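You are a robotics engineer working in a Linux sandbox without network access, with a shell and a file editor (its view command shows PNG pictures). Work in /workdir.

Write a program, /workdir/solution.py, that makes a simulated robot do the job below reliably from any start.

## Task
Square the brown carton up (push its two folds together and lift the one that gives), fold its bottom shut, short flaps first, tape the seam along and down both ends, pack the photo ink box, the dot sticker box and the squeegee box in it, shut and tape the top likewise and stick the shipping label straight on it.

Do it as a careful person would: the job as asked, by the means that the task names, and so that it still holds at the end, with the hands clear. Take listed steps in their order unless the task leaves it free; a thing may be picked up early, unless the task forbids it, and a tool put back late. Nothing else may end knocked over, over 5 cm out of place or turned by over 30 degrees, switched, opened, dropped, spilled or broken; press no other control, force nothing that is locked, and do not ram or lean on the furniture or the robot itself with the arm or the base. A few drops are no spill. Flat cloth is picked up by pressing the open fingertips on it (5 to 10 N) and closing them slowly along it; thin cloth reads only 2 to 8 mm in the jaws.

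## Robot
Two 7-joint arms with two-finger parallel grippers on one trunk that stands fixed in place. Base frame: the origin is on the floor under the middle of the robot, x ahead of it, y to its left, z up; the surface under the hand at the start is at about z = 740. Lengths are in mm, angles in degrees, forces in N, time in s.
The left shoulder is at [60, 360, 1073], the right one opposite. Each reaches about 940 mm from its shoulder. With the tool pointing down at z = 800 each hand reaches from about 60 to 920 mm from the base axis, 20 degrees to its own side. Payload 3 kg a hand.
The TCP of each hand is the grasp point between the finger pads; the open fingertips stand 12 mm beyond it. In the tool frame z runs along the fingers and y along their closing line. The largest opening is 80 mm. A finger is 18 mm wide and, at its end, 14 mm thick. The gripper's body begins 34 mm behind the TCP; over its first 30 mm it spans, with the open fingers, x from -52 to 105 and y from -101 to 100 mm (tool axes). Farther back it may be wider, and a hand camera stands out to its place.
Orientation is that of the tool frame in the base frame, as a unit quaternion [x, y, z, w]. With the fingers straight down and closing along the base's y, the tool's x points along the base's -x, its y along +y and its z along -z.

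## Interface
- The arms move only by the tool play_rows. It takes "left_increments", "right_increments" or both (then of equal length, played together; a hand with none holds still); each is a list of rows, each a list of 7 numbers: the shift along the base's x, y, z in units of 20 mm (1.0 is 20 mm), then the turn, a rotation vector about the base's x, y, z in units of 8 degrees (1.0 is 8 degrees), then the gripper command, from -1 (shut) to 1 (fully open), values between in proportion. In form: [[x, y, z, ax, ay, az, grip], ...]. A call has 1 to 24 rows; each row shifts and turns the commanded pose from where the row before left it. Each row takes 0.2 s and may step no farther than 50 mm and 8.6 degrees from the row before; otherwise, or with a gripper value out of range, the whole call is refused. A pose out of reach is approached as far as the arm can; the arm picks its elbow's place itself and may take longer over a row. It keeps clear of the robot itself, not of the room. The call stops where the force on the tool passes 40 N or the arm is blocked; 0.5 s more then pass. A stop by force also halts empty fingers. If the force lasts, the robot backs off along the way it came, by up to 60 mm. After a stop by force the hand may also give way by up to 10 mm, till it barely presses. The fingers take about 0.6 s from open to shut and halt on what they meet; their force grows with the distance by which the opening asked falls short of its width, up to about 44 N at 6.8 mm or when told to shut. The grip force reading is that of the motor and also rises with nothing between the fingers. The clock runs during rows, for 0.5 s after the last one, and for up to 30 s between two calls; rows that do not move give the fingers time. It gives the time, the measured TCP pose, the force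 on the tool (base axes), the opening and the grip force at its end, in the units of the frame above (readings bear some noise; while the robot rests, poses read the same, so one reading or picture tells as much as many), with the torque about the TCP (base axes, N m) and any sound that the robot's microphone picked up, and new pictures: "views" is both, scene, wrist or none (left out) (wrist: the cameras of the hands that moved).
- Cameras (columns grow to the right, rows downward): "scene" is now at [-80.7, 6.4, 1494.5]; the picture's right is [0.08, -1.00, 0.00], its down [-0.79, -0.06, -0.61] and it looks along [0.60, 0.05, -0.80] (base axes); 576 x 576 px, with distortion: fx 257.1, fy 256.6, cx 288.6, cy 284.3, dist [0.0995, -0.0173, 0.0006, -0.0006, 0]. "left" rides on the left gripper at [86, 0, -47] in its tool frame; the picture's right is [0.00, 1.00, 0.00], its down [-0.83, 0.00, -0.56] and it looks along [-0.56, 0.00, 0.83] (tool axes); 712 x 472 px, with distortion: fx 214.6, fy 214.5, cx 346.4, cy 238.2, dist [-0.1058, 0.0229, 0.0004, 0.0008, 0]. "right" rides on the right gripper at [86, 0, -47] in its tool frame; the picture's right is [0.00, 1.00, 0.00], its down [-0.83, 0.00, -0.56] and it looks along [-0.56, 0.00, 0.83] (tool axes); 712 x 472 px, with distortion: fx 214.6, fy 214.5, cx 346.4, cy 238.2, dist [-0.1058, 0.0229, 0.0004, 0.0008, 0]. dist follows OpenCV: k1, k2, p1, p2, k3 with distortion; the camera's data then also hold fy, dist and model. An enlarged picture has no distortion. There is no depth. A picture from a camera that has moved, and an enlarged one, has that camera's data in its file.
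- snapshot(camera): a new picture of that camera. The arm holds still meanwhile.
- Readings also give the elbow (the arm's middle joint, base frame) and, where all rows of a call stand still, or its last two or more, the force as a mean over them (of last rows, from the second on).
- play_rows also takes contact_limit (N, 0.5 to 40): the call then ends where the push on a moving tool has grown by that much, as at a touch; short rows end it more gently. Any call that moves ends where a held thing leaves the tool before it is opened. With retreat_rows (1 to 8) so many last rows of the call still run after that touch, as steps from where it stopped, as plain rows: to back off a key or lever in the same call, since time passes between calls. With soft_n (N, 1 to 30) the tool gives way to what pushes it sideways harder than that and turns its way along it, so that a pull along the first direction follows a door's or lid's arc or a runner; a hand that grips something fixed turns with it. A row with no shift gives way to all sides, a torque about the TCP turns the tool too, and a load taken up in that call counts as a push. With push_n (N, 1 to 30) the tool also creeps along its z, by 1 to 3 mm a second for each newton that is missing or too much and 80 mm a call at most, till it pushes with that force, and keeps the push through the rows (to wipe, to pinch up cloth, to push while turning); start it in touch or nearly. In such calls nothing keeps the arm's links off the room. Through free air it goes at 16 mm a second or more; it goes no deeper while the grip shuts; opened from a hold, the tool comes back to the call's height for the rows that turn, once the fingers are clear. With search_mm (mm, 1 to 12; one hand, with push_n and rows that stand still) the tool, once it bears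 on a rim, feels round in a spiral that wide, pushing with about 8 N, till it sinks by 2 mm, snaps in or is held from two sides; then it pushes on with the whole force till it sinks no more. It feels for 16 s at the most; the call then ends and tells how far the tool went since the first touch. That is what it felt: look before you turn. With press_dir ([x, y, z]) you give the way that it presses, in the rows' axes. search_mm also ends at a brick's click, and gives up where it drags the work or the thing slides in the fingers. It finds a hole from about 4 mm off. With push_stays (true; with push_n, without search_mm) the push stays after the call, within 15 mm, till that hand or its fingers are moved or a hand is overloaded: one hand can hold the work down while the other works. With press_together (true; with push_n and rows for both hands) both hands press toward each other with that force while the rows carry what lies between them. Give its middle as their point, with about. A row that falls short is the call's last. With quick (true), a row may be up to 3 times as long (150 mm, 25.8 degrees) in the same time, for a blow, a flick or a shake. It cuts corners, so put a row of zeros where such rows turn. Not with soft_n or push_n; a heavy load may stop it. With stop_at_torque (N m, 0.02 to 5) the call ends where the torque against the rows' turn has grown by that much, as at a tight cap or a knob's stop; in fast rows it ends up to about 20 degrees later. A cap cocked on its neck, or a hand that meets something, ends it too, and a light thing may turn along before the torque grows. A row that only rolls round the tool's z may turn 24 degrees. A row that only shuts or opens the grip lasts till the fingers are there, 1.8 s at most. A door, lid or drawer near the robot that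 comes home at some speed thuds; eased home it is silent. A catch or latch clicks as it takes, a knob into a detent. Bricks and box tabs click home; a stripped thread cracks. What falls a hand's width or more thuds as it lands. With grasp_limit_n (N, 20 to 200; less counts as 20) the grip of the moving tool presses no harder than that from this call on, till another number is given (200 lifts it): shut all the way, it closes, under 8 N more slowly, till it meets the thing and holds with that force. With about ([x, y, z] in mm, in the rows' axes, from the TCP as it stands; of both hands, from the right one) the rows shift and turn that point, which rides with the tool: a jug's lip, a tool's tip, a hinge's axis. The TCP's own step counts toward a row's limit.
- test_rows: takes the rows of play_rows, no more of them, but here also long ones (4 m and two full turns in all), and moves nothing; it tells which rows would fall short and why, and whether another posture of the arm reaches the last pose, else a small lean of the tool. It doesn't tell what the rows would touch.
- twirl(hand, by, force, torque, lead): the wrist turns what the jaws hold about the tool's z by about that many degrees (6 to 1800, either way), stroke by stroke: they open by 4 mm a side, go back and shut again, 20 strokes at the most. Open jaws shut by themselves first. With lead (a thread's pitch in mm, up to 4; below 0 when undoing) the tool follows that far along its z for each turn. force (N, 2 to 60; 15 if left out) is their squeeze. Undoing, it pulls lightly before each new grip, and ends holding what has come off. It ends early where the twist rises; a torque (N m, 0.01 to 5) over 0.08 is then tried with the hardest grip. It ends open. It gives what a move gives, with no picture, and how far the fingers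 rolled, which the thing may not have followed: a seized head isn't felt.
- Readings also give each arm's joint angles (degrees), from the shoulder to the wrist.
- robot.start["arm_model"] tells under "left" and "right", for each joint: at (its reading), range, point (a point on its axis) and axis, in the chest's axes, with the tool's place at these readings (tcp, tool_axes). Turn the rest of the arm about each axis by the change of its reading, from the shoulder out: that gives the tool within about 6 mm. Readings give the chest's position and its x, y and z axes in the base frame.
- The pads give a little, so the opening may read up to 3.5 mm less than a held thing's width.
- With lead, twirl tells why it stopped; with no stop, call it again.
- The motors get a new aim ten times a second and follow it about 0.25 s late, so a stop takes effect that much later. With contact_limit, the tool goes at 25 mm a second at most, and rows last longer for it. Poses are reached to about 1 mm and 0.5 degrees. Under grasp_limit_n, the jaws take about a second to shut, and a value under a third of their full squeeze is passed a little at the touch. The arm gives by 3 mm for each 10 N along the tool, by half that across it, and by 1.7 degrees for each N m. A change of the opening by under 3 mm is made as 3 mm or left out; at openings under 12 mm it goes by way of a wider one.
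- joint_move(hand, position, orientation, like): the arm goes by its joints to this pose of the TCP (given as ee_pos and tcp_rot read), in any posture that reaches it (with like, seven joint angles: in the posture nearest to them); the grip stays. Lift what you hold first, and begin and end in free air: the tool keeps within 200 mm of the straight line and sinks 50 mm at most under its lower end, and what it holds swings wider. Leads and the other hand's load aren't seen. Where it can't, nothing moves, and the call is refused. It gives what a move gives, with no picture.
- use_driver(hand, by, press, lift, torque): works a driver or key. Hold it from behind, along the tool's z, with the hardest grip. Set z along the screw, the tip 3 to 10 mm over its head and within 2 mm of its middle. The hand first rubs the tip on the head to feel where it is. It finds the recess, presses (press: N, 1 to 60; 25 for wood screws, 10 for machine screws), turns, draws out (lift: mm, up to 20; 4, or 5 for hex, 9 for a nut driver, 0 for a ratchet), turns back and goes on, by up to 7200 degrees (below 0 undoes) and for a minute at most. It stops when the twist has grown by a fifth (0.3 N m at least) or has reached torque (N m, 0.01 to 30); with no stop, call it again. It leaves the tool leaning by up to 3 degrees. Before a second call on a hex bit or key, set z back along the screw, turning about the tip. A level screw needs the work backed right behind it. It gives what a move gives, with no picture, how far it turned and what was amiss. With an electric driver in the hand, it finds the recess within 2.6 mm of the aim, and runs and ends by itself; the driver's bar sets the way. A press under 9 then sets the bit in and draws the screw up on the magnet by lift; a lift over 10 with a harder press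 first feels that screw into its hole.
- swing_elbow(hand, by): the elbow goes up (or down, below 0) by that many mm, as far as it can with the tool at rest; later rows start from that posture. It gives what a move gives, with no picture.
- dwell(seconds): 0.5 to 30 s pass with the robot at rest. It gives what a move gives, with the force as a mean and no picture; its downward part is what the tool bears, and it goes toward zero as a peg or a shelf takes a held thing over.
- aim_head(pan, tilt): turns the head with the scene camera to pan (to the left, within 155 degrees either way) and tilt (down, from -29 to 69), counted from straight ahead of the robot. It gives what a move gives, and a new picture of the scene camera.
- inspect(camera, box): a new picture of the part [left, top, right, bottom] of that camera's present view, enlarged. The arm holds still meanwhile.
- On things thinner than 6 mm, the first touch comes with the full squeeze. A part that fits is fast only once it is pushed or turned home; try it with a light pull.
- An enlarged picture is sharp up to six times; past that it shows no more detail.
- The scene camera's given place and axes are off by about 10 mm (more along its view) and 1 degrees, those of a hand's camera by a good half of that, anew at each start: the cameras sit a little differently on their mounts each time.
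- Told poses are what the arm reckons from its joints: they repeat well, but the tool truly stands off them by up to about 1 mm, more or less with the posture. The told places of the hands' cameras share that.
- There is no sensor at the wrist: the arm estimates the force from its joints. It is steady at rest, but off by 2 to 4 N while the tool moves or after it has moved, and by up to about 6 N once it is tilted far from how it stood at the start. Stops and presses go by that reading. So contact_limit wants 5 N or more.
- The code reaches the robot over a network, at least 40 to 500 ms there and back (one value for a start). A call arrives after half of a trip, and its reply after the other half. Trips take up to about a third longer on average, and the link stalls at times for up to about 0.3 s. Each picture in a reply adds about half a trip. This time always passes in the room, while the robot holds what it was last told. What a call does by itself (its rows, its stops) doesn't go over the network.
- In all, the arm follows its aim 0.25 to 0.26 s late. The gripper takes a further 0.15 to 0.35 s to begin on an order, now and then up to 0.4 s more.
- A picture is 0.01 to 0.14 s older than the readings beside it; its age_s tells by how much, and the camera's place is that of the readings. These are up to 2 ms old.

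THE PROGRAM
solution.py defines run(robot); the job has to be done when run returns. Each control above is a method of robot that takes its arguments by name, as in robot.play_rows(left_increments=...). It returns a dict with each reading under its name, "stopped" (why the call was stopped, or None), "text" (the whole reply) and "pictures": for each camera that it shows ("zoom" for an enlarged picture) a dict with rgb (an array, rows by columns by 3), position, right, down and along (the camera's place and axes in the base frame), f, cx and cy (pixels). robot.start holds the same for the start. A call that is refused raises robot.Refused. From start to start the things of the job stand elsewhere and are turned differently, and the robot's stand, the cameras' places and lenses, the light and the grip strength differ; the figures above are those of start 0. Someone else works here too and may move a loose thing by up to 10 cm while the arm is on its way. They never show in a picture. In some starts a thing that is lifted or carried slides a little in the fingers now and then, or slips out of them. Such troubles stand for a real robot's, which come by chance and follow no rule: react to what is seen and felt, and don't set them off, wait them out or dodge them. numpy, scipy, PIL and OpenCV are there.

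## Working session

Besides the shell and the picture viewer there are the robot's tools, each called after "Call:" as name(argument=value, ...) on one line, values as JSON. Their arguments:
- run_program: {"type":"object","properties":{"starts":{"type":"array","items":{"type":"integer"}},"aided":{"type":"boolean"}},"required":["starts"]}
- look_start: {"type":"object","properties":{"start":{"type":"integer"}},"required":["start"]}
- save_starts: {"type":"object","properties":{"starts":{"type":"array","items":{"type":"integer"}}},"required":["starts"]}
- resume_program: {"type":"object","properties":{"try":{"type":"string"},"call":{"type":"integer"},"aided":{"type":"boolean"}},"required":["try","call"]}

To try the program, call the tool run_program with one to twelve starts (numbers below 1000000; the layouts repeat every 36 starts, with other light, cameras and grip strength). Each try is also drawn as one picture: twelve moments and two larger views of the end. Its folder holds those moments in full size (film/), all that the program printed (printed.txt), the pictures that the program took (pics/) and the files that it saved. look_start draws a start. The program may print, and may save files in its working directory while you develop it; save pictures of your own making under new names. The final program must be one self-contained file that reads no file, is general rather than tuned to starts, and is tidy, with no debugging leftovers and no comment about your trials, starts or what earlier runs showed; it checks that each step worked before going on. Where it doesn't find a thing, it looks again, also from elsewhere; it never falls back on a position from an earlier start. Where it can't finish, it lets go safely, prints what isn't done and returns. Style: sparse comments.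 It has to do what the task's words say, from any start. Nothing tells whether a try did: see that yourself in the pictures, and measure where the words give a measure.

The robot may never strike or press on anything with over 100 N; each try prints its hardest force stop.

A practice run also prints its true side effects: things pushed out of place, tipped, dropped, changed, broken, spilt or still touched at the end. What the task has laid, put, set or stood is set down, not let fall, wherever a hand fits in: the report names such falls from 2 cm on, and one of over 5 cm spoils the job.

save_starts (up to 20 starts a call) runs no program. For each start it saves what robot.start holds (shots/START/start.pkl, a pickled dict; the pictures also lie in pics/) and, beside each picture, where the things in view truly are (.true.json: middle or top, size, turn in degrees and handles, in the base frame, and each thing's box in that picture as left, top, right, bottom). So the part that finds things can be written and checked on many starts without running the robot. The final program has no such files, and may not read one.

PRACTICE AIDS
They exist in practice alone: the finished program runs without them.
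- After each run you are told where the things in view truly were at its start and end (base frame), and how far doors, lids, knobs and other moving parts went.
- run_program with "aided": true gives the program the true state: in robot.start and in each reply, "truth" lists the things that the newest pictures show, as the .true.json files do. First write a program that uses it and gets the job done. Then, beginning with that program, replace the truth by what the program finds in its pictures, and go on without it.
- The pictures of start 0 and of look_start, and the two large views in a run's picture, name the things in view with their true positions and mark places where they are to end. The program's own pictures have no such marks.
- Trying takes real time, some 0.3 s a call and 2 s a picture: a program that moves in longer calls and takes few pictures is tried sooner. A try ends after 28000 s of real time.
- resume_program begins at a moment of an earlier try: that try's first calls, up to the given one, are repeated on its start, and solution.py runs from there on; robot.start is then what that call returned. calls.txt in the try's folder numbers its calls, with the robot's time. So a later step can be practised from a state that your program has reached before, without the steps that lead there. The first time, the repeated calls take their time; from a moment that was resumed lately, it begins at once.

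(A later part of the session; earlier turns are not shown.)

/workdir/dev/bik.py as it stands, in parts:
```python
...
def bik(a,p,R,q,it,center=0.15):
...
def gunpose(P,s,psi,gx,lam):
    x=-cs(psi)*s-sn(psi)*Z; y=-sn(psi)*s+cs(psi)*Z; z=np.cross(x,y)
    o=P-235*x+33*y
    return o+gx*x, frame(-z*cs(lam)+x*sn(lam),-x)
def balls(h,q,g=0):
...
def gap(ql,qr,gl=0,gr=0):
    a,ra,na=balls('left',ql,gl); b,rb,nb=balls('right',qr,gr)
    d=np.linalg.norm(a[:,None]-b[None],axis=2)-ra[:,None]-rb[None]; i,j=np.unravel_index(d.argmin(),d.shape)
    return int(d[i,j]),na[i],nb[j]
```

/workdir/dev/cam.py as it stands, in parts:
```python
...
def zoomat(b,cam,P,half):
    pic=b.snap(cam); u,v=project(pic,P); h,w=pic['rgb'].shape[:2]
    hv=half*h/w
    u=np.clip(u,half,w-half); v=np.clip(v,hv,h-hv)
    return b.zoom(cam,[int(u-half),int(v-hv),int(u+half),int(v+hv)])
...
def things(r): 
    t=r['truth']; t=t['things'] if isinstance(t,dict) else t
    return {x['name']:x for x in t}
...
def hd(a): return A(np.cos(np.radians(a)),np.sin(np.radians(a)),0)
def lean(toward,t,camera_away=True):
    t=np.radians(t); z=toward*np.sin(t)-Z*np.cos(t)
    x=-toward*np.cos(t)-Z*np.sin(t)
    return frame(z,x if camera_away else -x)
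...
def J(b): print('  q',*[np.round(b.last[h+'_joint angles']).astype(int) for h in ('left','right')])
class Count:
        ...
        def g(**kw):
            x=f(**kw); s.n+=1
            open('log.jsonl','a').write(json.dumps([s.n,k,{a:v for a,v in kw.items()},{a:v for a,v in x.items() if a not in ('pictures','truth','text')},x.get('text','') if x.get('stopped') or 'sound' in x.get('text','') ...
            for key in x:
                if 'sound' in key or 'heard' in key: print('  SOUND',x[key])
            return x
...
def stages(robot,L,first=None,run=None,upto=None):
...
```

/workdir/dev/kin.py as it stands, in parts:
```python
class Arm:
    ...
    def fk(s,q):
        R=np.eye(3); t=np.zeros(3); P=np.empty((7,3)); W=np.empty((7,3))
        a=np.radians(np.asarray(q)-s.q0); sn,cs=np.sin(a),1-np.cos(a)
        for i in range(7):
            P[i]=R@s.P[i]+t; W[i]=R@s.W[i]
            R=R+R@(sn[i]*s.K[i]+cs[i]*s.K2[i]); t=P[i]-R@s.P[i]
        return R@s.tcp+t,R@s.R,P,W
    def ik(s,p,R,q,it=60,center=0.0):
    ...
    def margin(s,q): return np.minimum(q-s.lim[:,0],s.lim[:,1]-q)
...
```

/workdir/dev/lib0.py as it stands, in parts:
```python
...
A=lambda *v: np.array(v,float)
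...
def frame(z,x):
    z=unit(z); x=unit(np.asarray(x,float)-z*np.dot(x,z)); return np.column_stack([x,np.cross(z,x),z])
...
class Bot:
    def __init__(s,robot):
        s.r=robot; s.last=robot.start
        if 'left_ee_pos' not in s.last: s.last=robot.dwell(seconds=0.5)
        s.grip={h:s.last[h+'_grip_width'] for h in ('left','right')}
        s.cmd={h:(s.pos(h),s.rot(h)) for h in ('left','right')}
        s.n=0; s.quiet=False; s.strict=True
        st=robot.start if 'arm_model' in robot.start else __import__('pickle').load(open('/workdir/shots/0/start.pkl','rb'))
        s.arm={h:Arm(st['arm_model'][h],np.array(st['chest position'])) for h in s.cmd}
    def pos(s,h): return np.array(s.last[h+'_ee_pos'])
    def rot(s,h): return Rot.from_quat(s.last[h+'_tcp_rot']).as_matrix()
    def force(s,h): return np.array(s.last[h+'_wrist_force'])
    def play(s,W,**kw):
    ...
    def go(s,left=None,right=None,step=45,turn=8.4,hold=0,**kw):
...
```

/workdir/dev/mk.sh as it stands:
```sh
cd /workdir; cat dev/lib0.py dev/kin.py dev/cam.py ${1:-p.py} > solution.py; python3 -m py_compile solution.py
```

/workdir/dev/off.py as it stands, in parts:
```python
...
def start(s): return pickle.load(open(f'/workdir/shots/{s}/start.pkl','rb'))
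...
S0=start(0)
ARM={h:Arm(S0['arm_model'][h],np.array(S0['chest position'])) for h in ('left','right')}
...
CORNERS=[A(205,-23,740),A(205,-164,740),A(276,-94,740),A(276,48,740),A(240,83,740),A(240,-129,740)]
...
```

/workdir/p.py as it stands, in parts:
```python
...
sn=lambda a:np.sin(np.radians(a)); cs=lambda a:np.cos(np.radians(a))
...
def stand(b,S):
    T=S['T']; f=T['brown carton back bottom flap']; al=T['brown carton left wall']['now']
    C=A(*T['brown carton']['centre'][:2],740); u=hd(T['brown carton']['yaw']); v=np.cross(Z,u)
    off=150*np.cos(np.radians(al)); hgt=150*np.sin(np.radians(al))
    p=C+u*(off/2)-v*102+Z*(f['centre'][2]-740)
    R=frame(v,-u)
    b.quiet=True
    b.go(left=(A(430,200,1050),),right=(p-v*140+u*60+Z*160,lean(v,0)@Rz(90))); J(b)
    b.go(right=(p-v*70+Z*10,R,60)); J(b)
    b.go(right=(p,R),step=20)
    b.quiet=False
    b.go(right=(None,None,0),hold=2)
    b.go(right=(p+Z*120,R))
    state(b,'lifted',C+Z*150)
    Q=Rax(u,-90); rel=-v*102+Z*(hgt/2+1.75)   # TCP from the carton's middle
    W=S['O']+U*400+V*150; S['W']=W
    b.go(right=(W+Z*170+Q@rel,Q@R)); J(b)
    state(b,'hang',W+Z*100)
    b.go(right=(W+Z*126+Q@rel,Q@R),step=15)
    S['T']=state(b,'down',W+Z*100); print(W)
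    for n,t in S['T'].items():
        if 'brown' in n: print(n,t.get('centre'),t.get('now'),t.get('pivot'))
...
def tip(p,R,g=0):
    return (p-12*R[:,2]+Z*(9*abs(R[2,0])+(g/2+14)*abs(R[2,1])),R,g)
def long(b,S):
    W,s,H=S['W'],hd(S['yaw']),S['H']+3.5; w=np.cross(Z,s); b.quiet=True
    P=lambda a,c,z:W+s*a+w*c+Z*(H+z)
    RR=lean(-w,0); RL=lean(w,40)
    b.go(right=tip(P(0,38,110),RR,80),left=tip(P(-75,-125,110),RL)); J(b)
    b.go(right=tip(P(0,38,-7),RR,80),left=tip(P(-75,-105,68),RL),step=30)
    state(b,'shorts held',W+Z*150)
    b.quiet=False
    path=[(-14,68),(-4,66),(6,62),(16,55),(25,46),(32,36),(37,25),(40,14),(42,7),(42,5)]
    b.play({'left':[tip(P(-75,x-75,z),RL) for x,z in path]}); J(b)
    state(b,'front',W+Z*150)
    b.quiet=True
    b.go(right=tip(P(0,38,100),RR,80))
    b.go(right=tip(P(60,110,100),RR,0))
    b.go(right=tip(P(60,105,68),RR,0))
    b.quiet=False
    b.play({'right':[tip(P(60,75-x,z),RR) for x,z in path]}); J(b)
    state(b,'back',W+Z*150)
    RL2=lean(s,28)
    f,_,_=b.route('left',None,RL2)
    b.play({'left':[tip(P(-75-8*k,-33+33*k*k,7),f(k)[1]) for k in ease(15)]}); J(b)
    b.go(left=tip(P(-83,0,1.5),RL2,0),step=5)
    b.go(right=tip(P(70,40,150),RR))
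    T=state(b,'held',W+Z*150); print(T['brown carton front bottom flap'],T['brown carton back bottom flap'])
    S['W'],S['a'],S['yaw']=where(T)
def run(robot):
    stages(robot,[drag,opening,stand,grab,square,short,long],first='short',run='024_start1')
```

```bash
cd /workdir; grep -n "def balls" -A4 dev/bik.py | cut -c1-200; cat > /tmp/a.py <<'EOF'
exec(open('/workdir/dev/bik.py').read())
x=[l[3] for l in map(json.loads,open(glob.glob('/workdir/runs/019*/log.jsonl')[0])) if l[0]==41][0]
for h in ('left','right'):
    a,r,n=balls(h,x[h+'_joint angles']); print(x[h+'_ee_pos'],x[h+'_joint angles'])
    for k in dict.fromkeys(n): i=[j for j in range(len(n)) if n[j]==k]; print(k,a[i[0]],a[i[-1]])
EOF
python3 /tmp/a.py
```

```text
47:def balls(h,q,g=0):
48-    p,R,P,W=ARM[h].fk(q); o=[]; W[::2]*=1 if h=='right' else -1
49-    def cap(a,b,r,n,name): o.extend((a+(b-a)*k,r,name) for k in np.linspace(0,1,n))
50-    cap(P[1]-60*W[1],P[1]+60*W[1],60,3,'l2'); cap(P[2]-220*W[2],P[2]-70*W[2],60,4,'l3'); cap(P[3]-60*W[3],P[3]+60*W[3],60,3,'l4')
51-    cap(P[4]-310*W[4],P[4]-210*W[4],60,3,'l5'); cap(P[4]-200*W[4]-70*W[5],P[4]-20*W[4]-80*W[5],30,6,'l5b')
[516.1, -365.4, 979.3] [52.5, 64.4, 16.3, 36.5, -20.3, 63.7, 18.9]
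l2 [  12.5  323.5 1073.1] [ 107.7  396.5 1073.1]
l3 [ 112.8  291.3 1114.5] [ 195.1  184.  1179.4]
l4 [ 185.9   63.4 1153.4] [ 286.1  121.9 1123.1]
l5 [ 294.9   26.1 1204.5] [ 340.8  -61.2 1187.7]
l5b [ 283.2 -101.3 1179.5] [ 356.9 -262.9 1148.5]
l6 [ 375.  -275.9 1146. ] [ 446.1 -239.9 1153.5]
l7 [ 462.1 -309.2 1228.3] [ 489.9 -337.8 1101.4]
hand [ 448.2 -407.  1039.7] [ 548.9 -298.2 1058.2]
block [ 529.1 -377.5 1050.8] [ 527.  -375.4 1060.3]
cam [ 442.3 -290.7 1014.3] [ 440.7 -289.  1021.9]
finger [ 522.2 -361.1  976.4] [ 500.7 -369.1 1007. ]
[666.6, -315.2, 979.8] [-25.0, 25.1, 29.3, 100.3, 1.4, 69.4, -132.3]
l2 [  34.7 -414.4 1073.1] [  85.5 -305.6 1073.1]
l3 [  97.  -377.2 1160.1] [ 154.7 -404.1 1295.9]
l4 [ 259.7 -466.2 1316.3] [ 255.7 -348.9 1341.3]
l5 [ 364.7 -410.2 1357.9] [ 448.5 -396.2 1305.3]
l5b [ 458.3 -462.9 1284.1] [ 609.5 -447.5 1187.1]
l6 [ 626.1 -434.9 1178.9] [ 624.5 -357.1 1197.1]
l7 [ 722.  -372.4 1227.4] [ 693.5 -343.3 1100.8]
hand [ 734.9 -274.1 1039.1] [ 634.3 -382.8 1057.8]
block [ 654.1 -303.5 1050.5] [ 656.2 -305.6 1060. ]
cam [ 740.5 -390.2 1013.3] [ 742.2 -392.  1020.9]
finger [ 660.5 -319.6  976. ] [ 682.3 -311.8 1006.6]
```

```bash
cd /workdir; cat > /tmp/a.py <<'EOF'
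exec(open('/workdir/dev/bik.py').read())
for r in ('019','021','022','023','024','025','026'):
    L=[json.loads(l) for l in open(glob.glob('/workdir/runs/%s*/log.jsonl'%r)[0])]
    print(r,sorted((gap(l[3]['left_joint angles'],l[3]['right_joint angles'],l[3]['left_grip_width'],l[3]['right_grip_width']),l[0],any('reach' in k for k in l[3])) for l in L if 'left_joint angles' in l[3])[:3])
EOF
python3 /tmp/a.py
```

```text
019 [((12, 'l7', 'l5'), 41, True), ((43, 'l7', 'l5'), 34, False), ((92, 'l7', 'l4'), 30, False)]
021 [((10, 'l7', 'l5'), 35, True), ((14, 'l7', 'l5'), 34, False)]
022 [((-4, 'l7', 'l4'), 36, False), ((6, 'l7', 'l4'), 37, False), ((7, 'l7', 'l4'), 38, False)]
023 [((57, 'hand', 'block'), 41, False), ((102, 'block', 'hand'), 35, False), ((102, 'hand', 'hand'), 49, False)]
024 [((40, 'block', 'hand'), 37, False), ((57, 'hand', 'hand'), 45, False), ((61, 'hand', 'hand'), 48, False)]
025 [((94, 'hand', 'block'), 55, False), ((95, 'block', 'hand'), 53, False), ((111, 'hand', 'hand'), 52, False)]
026 [((23, 'hand', 'l6'), 54, True), ((40, 'l7', 'l5'), 52, False), ((41, 'l7', 'l5'), 51, False)]
```

```bash
cd /workdir; cat > /tmp/a.py <<'EOF'
exec(open('/workdir/dev/bik.py').read())
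def logs(*runs):
    out=[]
    for r,a,b_ in runs: out+=[l for l in map(json.loads,open(glob.glob('/workdir/runs/%s*/log.jsonl'%r)[0])) if a<=l[0]<=b_ and l[1]=='play_rows']
    return out
L=logs(('014',0,5),('017',6,26),('024',27,50),('026',51,60))
st=start(1); prev={h:np.array(st[h+'_joint angles']) for h in ARM}
data=[]
for n,k,kw,x,t in L:
    for h in ARM:
        q1=np.array(x[h+'_joint angles'])
        if h+'_increments' in kw: data.append((n,h,prev[h],np.array(kw[h+'_increments']),q1))
        prev[h]=q1
pickle.dump(data,open('/tmp/data.pkl','wb'))
for n,h,q0,rows,q1 in data:
    a=ARM[h]; p,R,_,_=a.fk(q0); q=q0.copy()
    for r in rows:
        p=p+r[:3]*20; R=Rot.from_rotvec(np.radians(r[3:6]*8)).as_matrix()@R
        q,e=a.ik(p,R,q,10,0.0)
    p1,R1,P,W=a.fk(q1); q,_=a.ik(p1,R1,q,10,0)
    if abs(q-q1).max()>2.5: print(n,h[0],len(rows),q0.round().astype(int),q1.round().astype(int),(q1-q).round().astype(int))
EOF
python3 /tmp/a.py
```

```text
18 r 13 [-24   0  -6 129   0  51  15] [-44  34  -1 132  90  91 -76] [-3  0  3  0 -1 -1  0]
45 r 11 [-36  11  23 120   6  55 -32] [-36  16  28 128   3  42 -26] [-3  0  3  0 -2  0  1]
51 l 24 [27 25 24 96 -7 52 66] [ 60  32  12  83 -49  71 106] [-10   1  13  -1  -7   3   3]
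51 r 24 [-38   5  27 119   8  61 -30] [ -27    2   35  122   -1   57 -188] [ 5  0 -5  0  0  0  0]
52 r 6 [ -27    2   35  122   -1   57 -188] [ -30   14   38  128  -13   42 -179] [-8  1  8  0 -3  0  2]
```

```bash
cd /workdir; cat > dev/fake.py <<'EOF'
exec(open('/workdir/dev/bik.py').read())
class Fake:
    Refused=Exception
    def __init__(s,q,g=None):
        s.q={h:np.array(q[h],float) for h in ARM}; s.g=dict(g or {'left':80,'right':80}); s.t=0
        s.cmd={h:ARM[h].fk(s.q[h])[:2] for h in ARM}; s.reset(); s.start=dict(s.read(),arm_model=S0['arm_model']); s.start['chest position']=S0['chest position']
    def reset(s): s.mg={h:(99,0) for h in ARM}; s.gp=(999,); s.err=0; s.low=2000
    def read(s):
        o={'t':s.t,'stopped':None,'text':''}
        for h in ARM:
            p,R=s.cmd[h]; o.update({h+'_ee_pos':list(p.round(1)),h+'_tcp_rot':list(Rot.from_matrix(R).as_quat()),h+'_wrist_force':[0,0,0],h+'_grip_width':s.g[h],h+'_joint angles':list(s.q[h])})
        return o
    def note(s):
        for h in ARM:
            m=ARM[h].margin(s.q[h]); s.mg[h]=min(s.mg[h],(int(m.min()),int(m.argmin())+1))
        s.gp=min(s.gp,gap(s.q['left'],s.q['right'],s.g['left'],s.g['right'])+(round(s.t,1),))
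    def play_rows(s,**kw):
        rows={h:np.array(kw[h+'_increments']) for h in ARM if h+'_increments' in kw}; n=len(next(iter(rows.values())))
        for i in range(n):
            for h in rows:
                r=rows[h][i]; assert np.linalg.norm(r[:3])<=2.5 and (np.linalg.norm(r[3:6])<=8.6/8 or np.linalg.norm(np.cross(r[3:6],s.cmd[h][1][:,2]))<0.02),'step %s'%r
                p,R=s.cmd[h]; s.cmd[h]=p+r[:3]*20,Rot.from_rotvec(np.radians(r[3:6]*8)).as_matrix()@R; s.g[h]=(r[6]+1)*40
                if i%2 or i==n-1: s.q[h],e=ARM[h].ik(*s.cmd[h],s.q[h],6,0.02); s.err=max(s.err,e)
            s.t+=0.2
            if i%2 or i==n-1: s.note()
        s.t+=0.8; return s.read()
    def dwell(s,seconds): s.t+=seconds; return s.read()
    def rep(s,tag):
        print('%-10s t%3.0f err%3.0f L%s R%s gap%s'%(tag,s.t,s.err,s.mg['left'],s.mg['right'],s.gp),s.q['left'].round().astype(int),s.q['right'].round().astype(int)); s.reset()
def lastq(run,n=None):
    L=[l for l in map(json.loads,open(glob.glob('/workdir/runs/%s*/log.jsonl'%run)[0])) if 'left_joint angles' in l[3] and (n is None or l[0]<=n)]
    return {h:L[-1][3][h+'_joint angles'] for h in ARM}
EOF
python3 - <<'EOF'
s=open('p.py').read()
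s=s.replace("RR=lean(-w,0); RL=lean(w,40)","RR=lean(-w,8); RL=lean(w,52)").replace("P(0,38,","P(0,33,").replace("P(-75,-125,110)","P(-88,-125,110)").replace("P(-75,-105,68)","P(-88,-105,66)").replace("tip(P(-75,x-75,z),RL)","tip(P(-88,x-75,z-3),RL)").replace("P(-75-8*k,","P(-88+5*k,")
open('p.py','w').write(s)
EOF
cat > /tmp/a.py <<'EOF'
exec(open('/workdir/dev/fake.py').read()); exec(open('/workdir/p.py').read())
state=lambda *a:{'brown carton front bottom flap':0,'brown carton back bottom flap':0}; J=lambda b:None; where=lambda T:(0,0,0); Bot.show=lambda *a:None
for O in CORNERS[1:2]:
    f=Fake(lastq('024')); b=Bot(f); long(b,dict(W=O+U*350+V*155,yaw=-75,H=173.5)); f.rep('long')
EOF
python3 /tmp/a.py
```

```text
0 0
long       t 25 err  0 L(16, 7) R(25, 7) gap(37, 'block', 'hand', 22.2) [ 35  36  16  99   9  22 -36] [ -64   17   71  107  -18   76 -182]
```

```bash
cd /workdir; python3 - <<'EOF'
s=open('p.py').read()
j=s.index('def run(robot')
s=s[:j]+'''def gunpose(P,s,psi,gx=35,lam=30):
    x=-cs(psi)*s-sn(psi)*Z; y=-sn(psi)*s+cs(psi)*Z; z=np.cross(x,y)
    return P-(235-gx)*x+33*y, frame(-z*cs(lam)+x*sn(lam),-x),0
def gun(b,S):
    G=S['O']+A(622,-399,29)+hd(50)*35; R=lean(hd(50),30); b.quiet=True
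    b.go(right=(G+Z*200-hd(50)*40,R,60)); J(b)
    b.go(right=(G+Z*40,R,60))
    b.go(right=(G,R,60),step=15); b.quiet=False
    b.go(right=(G,R,0),hold=2)
    b.go(right=(G+Z*300-hd(50)*100,R,0)); J(b)
    W,t,H=S['W'],-hd(S['yaw']),S['H']+7
    b.go(right=gunpose(W-t*190+Z*(H-20),t,105)); J(b)
    zoomat(b,'scene',W-t*150+Z*H,45); zoomat(b,'right',W-t*190+Z*(H-20),120)
    print(things(b.r.snapshot(camera='scene')).get('red tape gun'))
def tape(b,S):
    W,t,H=S['W'],-hd(S['yaw']),S['H']+7
    g=lambda a,z,psi:gunpose(W+t*a+Z*(H+z),t,psi)
    def look(tag,a):
        print(tag,b.last['right_torque'],b.last['left_wrist_force']); state(b,tag,W+t*a+Z*H,35)
    b.go(left=(b.cmd['left'][0]-Z*4,),step=2)
    b.go(right=g(-135,-50,105))
    b.go(right=g(-122,-50,105),step=4)
    b.go(right=g(-117,-50,105),step=2); look('touch',-108)
    b.go(right=g(-117,-30,105),step=4)
    b.go(right=g(-117,-7,105),step=4); look('edge',-108)
    b.play({'right':[g(-105-12*cs(a),-7+17*sn(a),105) for a in np.arange(1,9)*90/8]})
    b.go(right=g(-70,10,100),step=6)
    b.go(right=g(-30,10,95),step=6); look('top',-80)
def run(robot):
    stages(robot,[drag,opening,stand,grab,square,short,long,gun,tape],first='short',run='024_start1')
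'''
open('p.py','w').write(s)
EOF
sh dev/mk.sh;  cat > /tmp/a.py <<'EOF'
exec(open('/workdir/dev/fake.py').read()); exec(open('/workdir/p.py').read())
state=lambda *a:{'brown carton front bottom flap':0,'brown carton back bottom flap':0}; J=lambda b:None; where=lambda T:(S['W'],90,-75); Bot.show=lambda *a:None; zoomat=lambda *a:0; things=lambda r:{}
Fake.snapshot=lambda s,camera:0
for O in CORNERS[1:2]:
    f=Fake(lastq('024')); b=Bot(f); S=dict(O=O,W=O+U*350+V*155,yaw=-75,H=173.5)
    for st in (long,gun): st(b,S); f.rep(st.__name__)
EOF
python3 /tmp/a.py
```

```text
0 0
long       t 25 err  0 L(16, 7) R(25, 7) gap(37, 'block', 'hand', 22.2) [ 35  36  16  99   9  22 -36] [ -64   17   71  107  -18   76 -182]
None
gun        t 42 err  0 L(55, 6) R(22, 7) gap(131, 'l7', 'hand', 25.2) [ 35  36  16  99   9  22 -36] [-111   68   89  131  -53   15 -185]
```

```bash
cd /workdir; ls; cat p.py
```

```text
__pycache__
dev
p.py
p_old.py
pics
runs
shots
solution.py
start0
tab.py
def drag(b,S):
    T=things(b.r.start); S['O']=O=A(205,-164,740)
    C=A(*T['brown carton']['centre'][:2],740); y0=T['brown carton']['yaw']
    C1=O+U*345+V*135
    def hands(C,y,z):
        u=hd(y); return dict(left=(C-u*55+Z*z,lean(u,15),0),right=(C+u*190+Z*z,lean(-u,0,False),0))
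    b.quiet=True
    b.go(**hands(C,y0,50)); b.go(**hands(C,y0,20),step=10)
    b.go(**hands(C1,-45,20),step=20)
    b.go(**hands(C1,-45,50)); S['C']=C1
    state(b,'dragged',C1); print(C1)
sn=lambda a:np.sin(np.radians(a)); cs=lambda a:np.cos(np.radians(a))
def opening(b,S):
    C=S['C']; u=U
    def L(x,t,z=0):
        R=lean(u,t); return (C+u*(x-105)+Z*(2.2+18*sn(t)+z)-12*R[:,2]+9*R[:,0],R,50)
    RR=lean(-u,-4,False)
    def Rt(x,a,z=0): return (C+u*(x+105+150*cs(a)+9)+Z*(3.5+150*sn(a)+5.5+z),RR,50)
    def both(a):
        x=80*np.clip((a-25)/65,0,1)**1.3; t=6+32*np.clip((a-45)/45,0,1); sq=np.interp(a,[8,25,40],[9,3,0])
        return L(x+sq*0.8,t,np.interp(a,[10,30],[0,2.5])),Rt(x-sq*1.2,a,-8*np.clip((a-45)/45,0,1))
    def run(al):
        w=[both(a) for a in al]; b.play({'left':[x[0] for x in w],'right':[x[1] for x in w]})
    b.quiet=True
    b.go(left=L(-12,6,25),right=Rt(12,2,25))
    b.go(left=L(-12,6,1),right=Rt(12,2),step=10)
    b.go(left=L(0,6),right=Rt(0,2),step=6)
    b.quiet=False
    b.go(*both(2),step=3)
    run(np.linspace(2,25,11)[1:])
    state(b,'a25',C+u*75)
    run(25+67*ease(14))
    state(b,'a90',C+u*75)
    b.play({'right':[Rt(80,a,-8) for a in 92-62*ease(10)]})
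    b.go(right=(b.pos('right')+u*20+Z*100,),left=(b.pos('left')-u*40+Z*120,lean(u,10)))
    S['T']=state(b,'rel',C+u*75)
def stand(b,S):
    T=S['T']; f=T['brown carton back bottom flap']; al=T['brown carton left wall']['now']
    C=A(*T['brown carton']['centre'][:2],740); u=hd(T['brown carton']['yaw']); v=np.cross(Z,u)
    off=150*np.cos(np.radians(al)); hgt=150*np.sin(np.radians(al))
    p=C+u*(off/2)-v*102+Z*(f['centre'][2]-740)
    R=frame(v,-u)
    b.quiet=True
    b.go(left=(A(430,200,1050),),right=(p-v*140+u*60+Z*160,lean(v,0)@Rz(90))); J(b)
    b.go(right=(p-v*70+Z*10,R,60)); J(b)
    b.go(right=(p,R),step=20)
    b.quiet=False
    b.go(right=(None,None,0),hold=2)
    b.go(right=(p+Z*120,R))
    state(b,'lifted',C+Z*150)
    Q=Rax(u,-90); rel=-v*102+Z*(hgt/2+1.75)   # TCP from the carton's middle
    W=S['O']+U*400+V*150; S['W']=W
    b.go(right=(W+Z*170+Q@rel,Q@R)); J(b)
    state(b,'hang',W+Z*100)
    b.go(right=(W+Z*126+Q@rel,Q@R),step=15)
    S['T']=state(b,'down',W+Z*100); print(W)
    for n,t in S['T'].items():
        if 'brown' in n: print(n,t.get('centre'),t.get('now'),t.get('pivot'))
def pinch(W,a,yaw=-45,z=0,g=0,t=18,e=62):
    u=hd(yaw); v=np.cross(Z,u); d=75*cs(a)*u+(75*sn(a)+1.75)*v
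    return dict(left=(W-d-u*e+Z*(240+z),lean(u,t),g),right=(W+d+u*e+Z*(240+z),lean(-u,t),g))
def shear(b,W,a0,a1,**k):
    w=[pinch(W,a,**k) for a in a0+(a1-a0)*ease(int(abs(a1-a0)/7)+3)]
    b.play({h:[x[h] for x in w] for h in ('left','right')})
def grab(b,S):
    W=S['W']; b.quiet=True
    b.go(right=(None,None,50),hold=2)
    b.go(right=(b.pos('right')+Z*70,))
    T=state(b,'free',W+Z*100); a=T['brown carton left wall']['now']
    b.go(**pinch(W,a,z=55,g=34,e=55,t=28)); J(b)
    b.go(**pinch(W,a,g=34,e=55,t=28),step=25)
    b.go(**pinch(W,a,g=12,e=55,t=28))
    b.go(**pinch(W,a,g=12,e=75,t=28),step=10)
    b.go(**pinch(W,a,e=75,t=28)); S['a']=a
    state(b,'pinched',W+Z*100)
def where(T):
    W=(A(*T['brown carton']['centre'])+A(*T['brown carton back wall']['centre']))/2; W[2]=740
    return W,T['brown carton left wall']['now'],T['brown carton']['yaw']
def both(b,w,**k): return b.play({h:[x[h] for x in w] for h in ('left','right')},**k)
def square(b,S):
    W=S['W']; a=S['a']; b.quiet=False; yaw=-75
    W1=S['O']+U*350+V*155
    k=dict(e=75,t=28)
    both(b,[pinch(W+(W1-W)*x,a+(92-a)*x,-45+(yaw+45)*x,z=4*min(1,4*x,4-4*x),**k) for x in ease(14)]); W=S['W']=W1
    shear(b,W,92,133,yaw=yaw,**k); J(b)
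    state(b,'over',W+Z*100)
    shear(b,W,133,92,yaw=yaw,**k)
    b.go(**pinch(W,92,yaw,g=40,**k))
    b.go(**pinch(W,92,yaw,g=40,z=60,e=100,t=27))
    S['W'],S['a'],S['yaw']=where(state(b,'free',W+Z*100)); S['H']=173.5
def short(b,S):
    W,s,H=S['W'],hd(S['yaw']),S['H']; b.quiet=True; t=10
    def one(h,x,z):
        d=s if h=='left' else -s
        zt=d*sn(t)-Z*cs(t); up=d*cs(t)+Z*sn(t)
        return (W+d*(x-105)+Z*(H+z)-40*up-12*zt,frame(zt,hd(S['yaw']-90)),80)
    pose=lambda x,z:{h:one(h,x,z) for h in ('left','right')}
    b.go(**pose(-30,130)); J(b)
    b.go(**pose(-25,58))
    path=[(-16,58),(-4,56),(8,52),(20,45),(30,35),(36,22),(38,8),(36,-4),(32,-13),(28,-19),(25,-22)]
    b.quiet=False
    both(b,[pose(*p) for p in path]); J(b)
    b.go(left=one('left',17,-24),right=one('right',9,-25),step=4)
    state(b,'deep',W+Z*150)
    b.go(**pose(25,-22),step=6)
    both(b,[pose(*p) for p in [(25,-15),(25,0),(25,20),(20,50),(10,90),(0,110)]])
    S['W'],S['a'],S['yaw']=where(state(b,'short',W+Z*150))
def tip(p,R,g=0):
    return (p-12*R[:,2]+Z*(9*abs(R[2,0])+(g/2+14)*abs(R[2,1])),R,g)
def long(b,S):
    W,s,H=S['W'],hd(S['yaw']),S['H']+3.5; w=np.cross(Z,s); b.quiet=True
    P=lambda a,c,z:W+s*a+w*c+Z*(H+z)
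    RR=lean(-w,8); RL=lean(w,52)
    b.go(right=tip(P(0,33,110),RR,80),left=tip(P(-88,-125,110),RL)); J(b)
    b.go(right=tip(P(0,33,-7),RR,80),left=tip(P(-88,-105,66),RL),step=30)
    state(b,'shorts held',W+Z*150)
    b.quiet=False
    path=[(-14,68),(-4,66),(6,62),(16,55),(25,46),(32,36),(37,25),(40,14),(42,7),(42,5)]
    b.play({'left':[tip(P(-88,x-75,z-3),RL) for x,z in path]}); J(b)
    state(b,'front',W+Z*150)
    b.quiet=True
    b.go(right=tip(P(0,33,100),RR,80))
    b.go(right=tip(P(60,110,100),RR,0))
    b.go(right=tip(P(60,105,68),RR,0))
    b.quiet=False
    b.play({'right':[tip(P(60,75-x,z),RR) for x,z in path]}); J(b)
    state(b,'back',W+Z*150)
    RL2=lean(s,28)
    f,_,_=b.route('left',None,RL2)
    b.play({'left':[tip(P(-88+5*k,-33+33*k*k,7),f(k)[1]) for k in ease(15)]}); J(b)
    b.go(left=tip(P(-83,0,1.5),RL2,0),step=5)
    b.go(right=tip(P(70,40,150),RR))
    T=state(b,'held',W+Z*150); print(T['brown carton front bottom flap'],T['brown carton back bottom flap'])
    S['W'],S['a'],S['yaw']=where(T)
def gunpose(P,s,psi,gx=35,lam=30):
    x=-cs(psi)*s-sn(psi)*Z; y=-sn(psi)*s+cs(psi)*Z; z=np.cross(x,y)
    return P-(235-gx)*x+33*y, frame(-z*cs(lam)+x*sn(lam),-x),0
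def gun(b,S):
    G=S['O']+A(622,-399,29)+hd(50)*35; R=lean(hd(50),30); b.quiet=True
    b.go(right=(G+Z*200-hd(50)*40,R,60)); J(b)
    b.go(right=(G+Z*40,R,60))
    b.go(right=(G,R,60),step=15); b.quiet=False
    b.go(right=(G,R,0),hold=2)
    b.go(right=(G+Z*300-hd(50)*100,R,0)); J(b)
    W,t,H=S['W'],-hd(S['yaw']),S['H']+7
    b.go(right=gunpose(W-t*190+Z*(H-20),t,105)); J(b)
    zoomat(b,'scene',W-t*150+Z*H,45); zoomat(b,'right',W-t*190+Z*(H-20),120)
    print(things(b.r.snapshot(camera='scene')).get('red tape gun'))
def tape(b,S):
    W,t,H=S['W'],-hd(S['yaw']),S['H']+7
    g=lambda a,z,psi:gunpose(W+t*a+Z*(H+z),t,psi)
    def look(tag,a):
        print(tag,b.last['right_torque'],b.last['left_wrist_force']); state(b,tag,W+t*a+Z*H,35)
    b.go(left=(b.cmd['left'][0]-Z*4,),step=2)
    b.go(right=g(-135,-50,105))
    b.go(right=g(-122,-50,105),step=4)
    b.go(right=g(-117,-50,105),step=2); look('touch',-108)
    b.go(right=g(-117,-30,105),step=4)
    b.go(right=g(-117,-7,105),step=4); look('edge',-108)
    b.play({'right':[g(-105-12*cs(a),-7+17*sn(a),105) for a in np.arange(1,9)*90/8]})
    b.go(right=g(-70,10,100),step=6)
    b.go(right=g(-30,10,95),step=6); look('top',-80)
def run(robot):
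    stages(robot,[drag,opening,stand,grab,square,short,long,gun,tape],first='short',run='024_start1')
```

```bash
cd /workdir; cat dev/lib0.py; cat dev/mk.sh; wc -l dev/*; ls dev
```

```text
import numpy as np, cv2, json, math, time
T00=time.time()
from scipy.spatial.transform import Rotation as Rot
A=lambda *v: np.array(v,float)
def unit(v):
    v=np.asarray(v,float); return v/np.linalg.norm(v)
def Rz(a): return Rot.from_euler('z',a,degrees=True).as_matrix()
def Rax(ax,a): return Rot.from_rotvec(unit(ax)*np.radians(a)).as_matrix()
def frame(z,x):
    z=unit(z); x=unit(np.asarray(x,float)-z*np.dot(x,z)); return np.column_stack([x,np.cross(z,x),z])
DOWN=frame([0,0,-1],[-1,0,0])
def ease(n):
    w=np.minimum(1,np.minimum((np.arange(n)+1)/2.0,(n-np.arange(n)-0.5)/2.5)); return np.cumsum(w)/w.sum()
class Bot:
    def __init__(s,robot):
        s.r=robot; s.last=robot.start
        if 'left_ee_pos' not in s.last: s.last=robot.dwell(seconds=0.5)
        s.grip={h:s.last[h+'_grip_width'] for h in ('left','right')}
        s.cmd={h:(s.pos(h),s.rot(h)) for h in ('left','right')}
        s.n=0; s.quiet=False; s.strict=True
        st=robot.start if 'arm_model' in robot.start else __import__('pickle').load(open('/workdir/shots/0/start.pkl','rb'))
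        s.arm={h:Arm(st['arm_model'][h],np.array(st['chest position'])) for h in s.cmd}
    def pos(s,h): return np.array(s.last[h+'_ee_pos'])
    def rot(s,h): return Rot.from_quat(s.last[h+'_tcp_rot']).as_matrix()
    def force(s,h): return np.array(s.last[h+'_wrist_force'])
    def play(s,W,**kw):
        rows={}
        for h,w in W.items():
            p0,R0=s.cmd[h]; rows[h]=[]
            for p,R,*g in w:
                if g and g[0] is not None: s.grip[h]=g[0]
                rows[h].append(list((p-p0)/20)+list(np.degrees(Rot.from_matrix(R@R0.T).as_rotvec())/8)+[float(np.clip(s.grip[h]/40-1,-1,1))]); p0,R0=p,R
            s.cmd[h]=(p0,R0)
        n=len(next(iter(rows.values())))
        for i in range(0,n,24):
            s.last=s.r.play_rows(**{h+'_increments':rows[h][i:i+24] for h in rows},**kw)
            for k in s.last:
                if 'out of reach' in k: print('  REACH',k[:5],s.last[k][:90]); raise RuntimeError('reach')
            if s.last['stopped']: break
        for h in W:
            if s.last['stopped'] or np.linalg.norm(s.pos(h)-s.cmd[h][0])>14 or 'push_n' in kw or 'soft_n' in kw: s.cmd[h]=(s.pos(h),s.rot(h))
        if not s.quiet or s.last['stopped']: s.show(W)
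        if s.last['stopped'] and s.strict and 'contact_limit' not in kw: raise RuntimeError('stop')
        return s.last
    def q(s,h): return np.array(s.last[h+'_joint angles'])
    def route(s,h,p,R):
        p0,R0=s.cmd[h]; p=p0 if p is None else np.asarray(p,float); R=R0 if R is None else R
        ax=np.cross(R0[:,2],R[:,2]); sw=ax/(np.linalg.norm(ax)+1e-12)*np.arctan2(np.linalg.norm(ax),R0[:,2]@R[:,2])
        M=(Rot.from_rotvec(sw).as_matrix()@R0).T@R; tw=np.degrees(np.arctan2(M[1,0],M[0,0]))
        make=lambda tw:lambda k:(p0+(p-p0)*k,Rot.from_rotvec(sw*k).as_matrix()@R0@Rz(tw*k))
        if abs(tw)>70:
            def cost(t):
                n=int((abs(t)+np.degrees(np.linalg.norm(sw)))/25)+2
                Q,err=s.arm[h].track([make(t)(k) for k in np.arange(1,n+1)/n],s.q(h))
                return (err>8)*1000+abs(t)*0.1+max(0,30-s.arm[h].margin(Q[-1])[6])*3
            tw=min((tw,tw-360*np.sign(tw)),key=cost)
        return make(tw),np.linalg.norm(p-p0),np.hypot(tw,np.degrees(np.linalg.norm(sw)))
    def go(s,left=None,right=None,step=45,turn=8.4,hold=0,**kw):
        T={}
        for h,t in (('left',left),('right',right)):
            if t is not None:
                p,R,g=(list(t)+[None,None])[:3]; T[h]=s.route(h,p,R)+(g,)
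        need=max(max(t[1]/step,t[2]/turn) for t in T.values())
        n=1
        while np.diff(np.r_[0,ease(n)]).max()*need>1 or (n<3 and need*step>6): n+=1
        return s.play({h:[t[0](k)+(t[3],) for k in np.r_[ease(n),np.ones(hold)]] for h,t in T.items()},**kw)
    def show(s,T=('left','right')):
        print('t%.1f'%s.last['t'],' | '.join('%s %s F%s w%.0f'%(h[0],s.last[h+'_ee_pos'],np.round(s.last[h+'_wrist_force']).astype(int),s.last[h+'_grip_width']) for h in T),(s.last['stopped'] or '')[:70])
    def zoom(s,cam,box): return s.r.inspect(camera=cam,box=box)['pictures']['zoom']
    def snap(s,cam): return s.r.snapshot(camera=cam)['pictures'][cam]
cd /workdir; cat dev/lib0.py dev/kin.py dev/cam.py ${1:-p.py} > solution.py; python3 -m py_compile solution.py
   60 dev/bik.py
   76 dev/cam.py
   32 dev/fake.py
   37 dev/kin.py
    7 dev/lg.py
   70 dev/lib0.py
    1 dev/mk.sh
   14 dev/mont.py
   58 dev/off.py
    0 dev/tc.json
    1 dev/z.sh
  356 total
bik.py
cam.py
fake.py
kin.py
lg.py
lib0.py
mk.sh
mont.py
off.py
tc.json
z.sh
```

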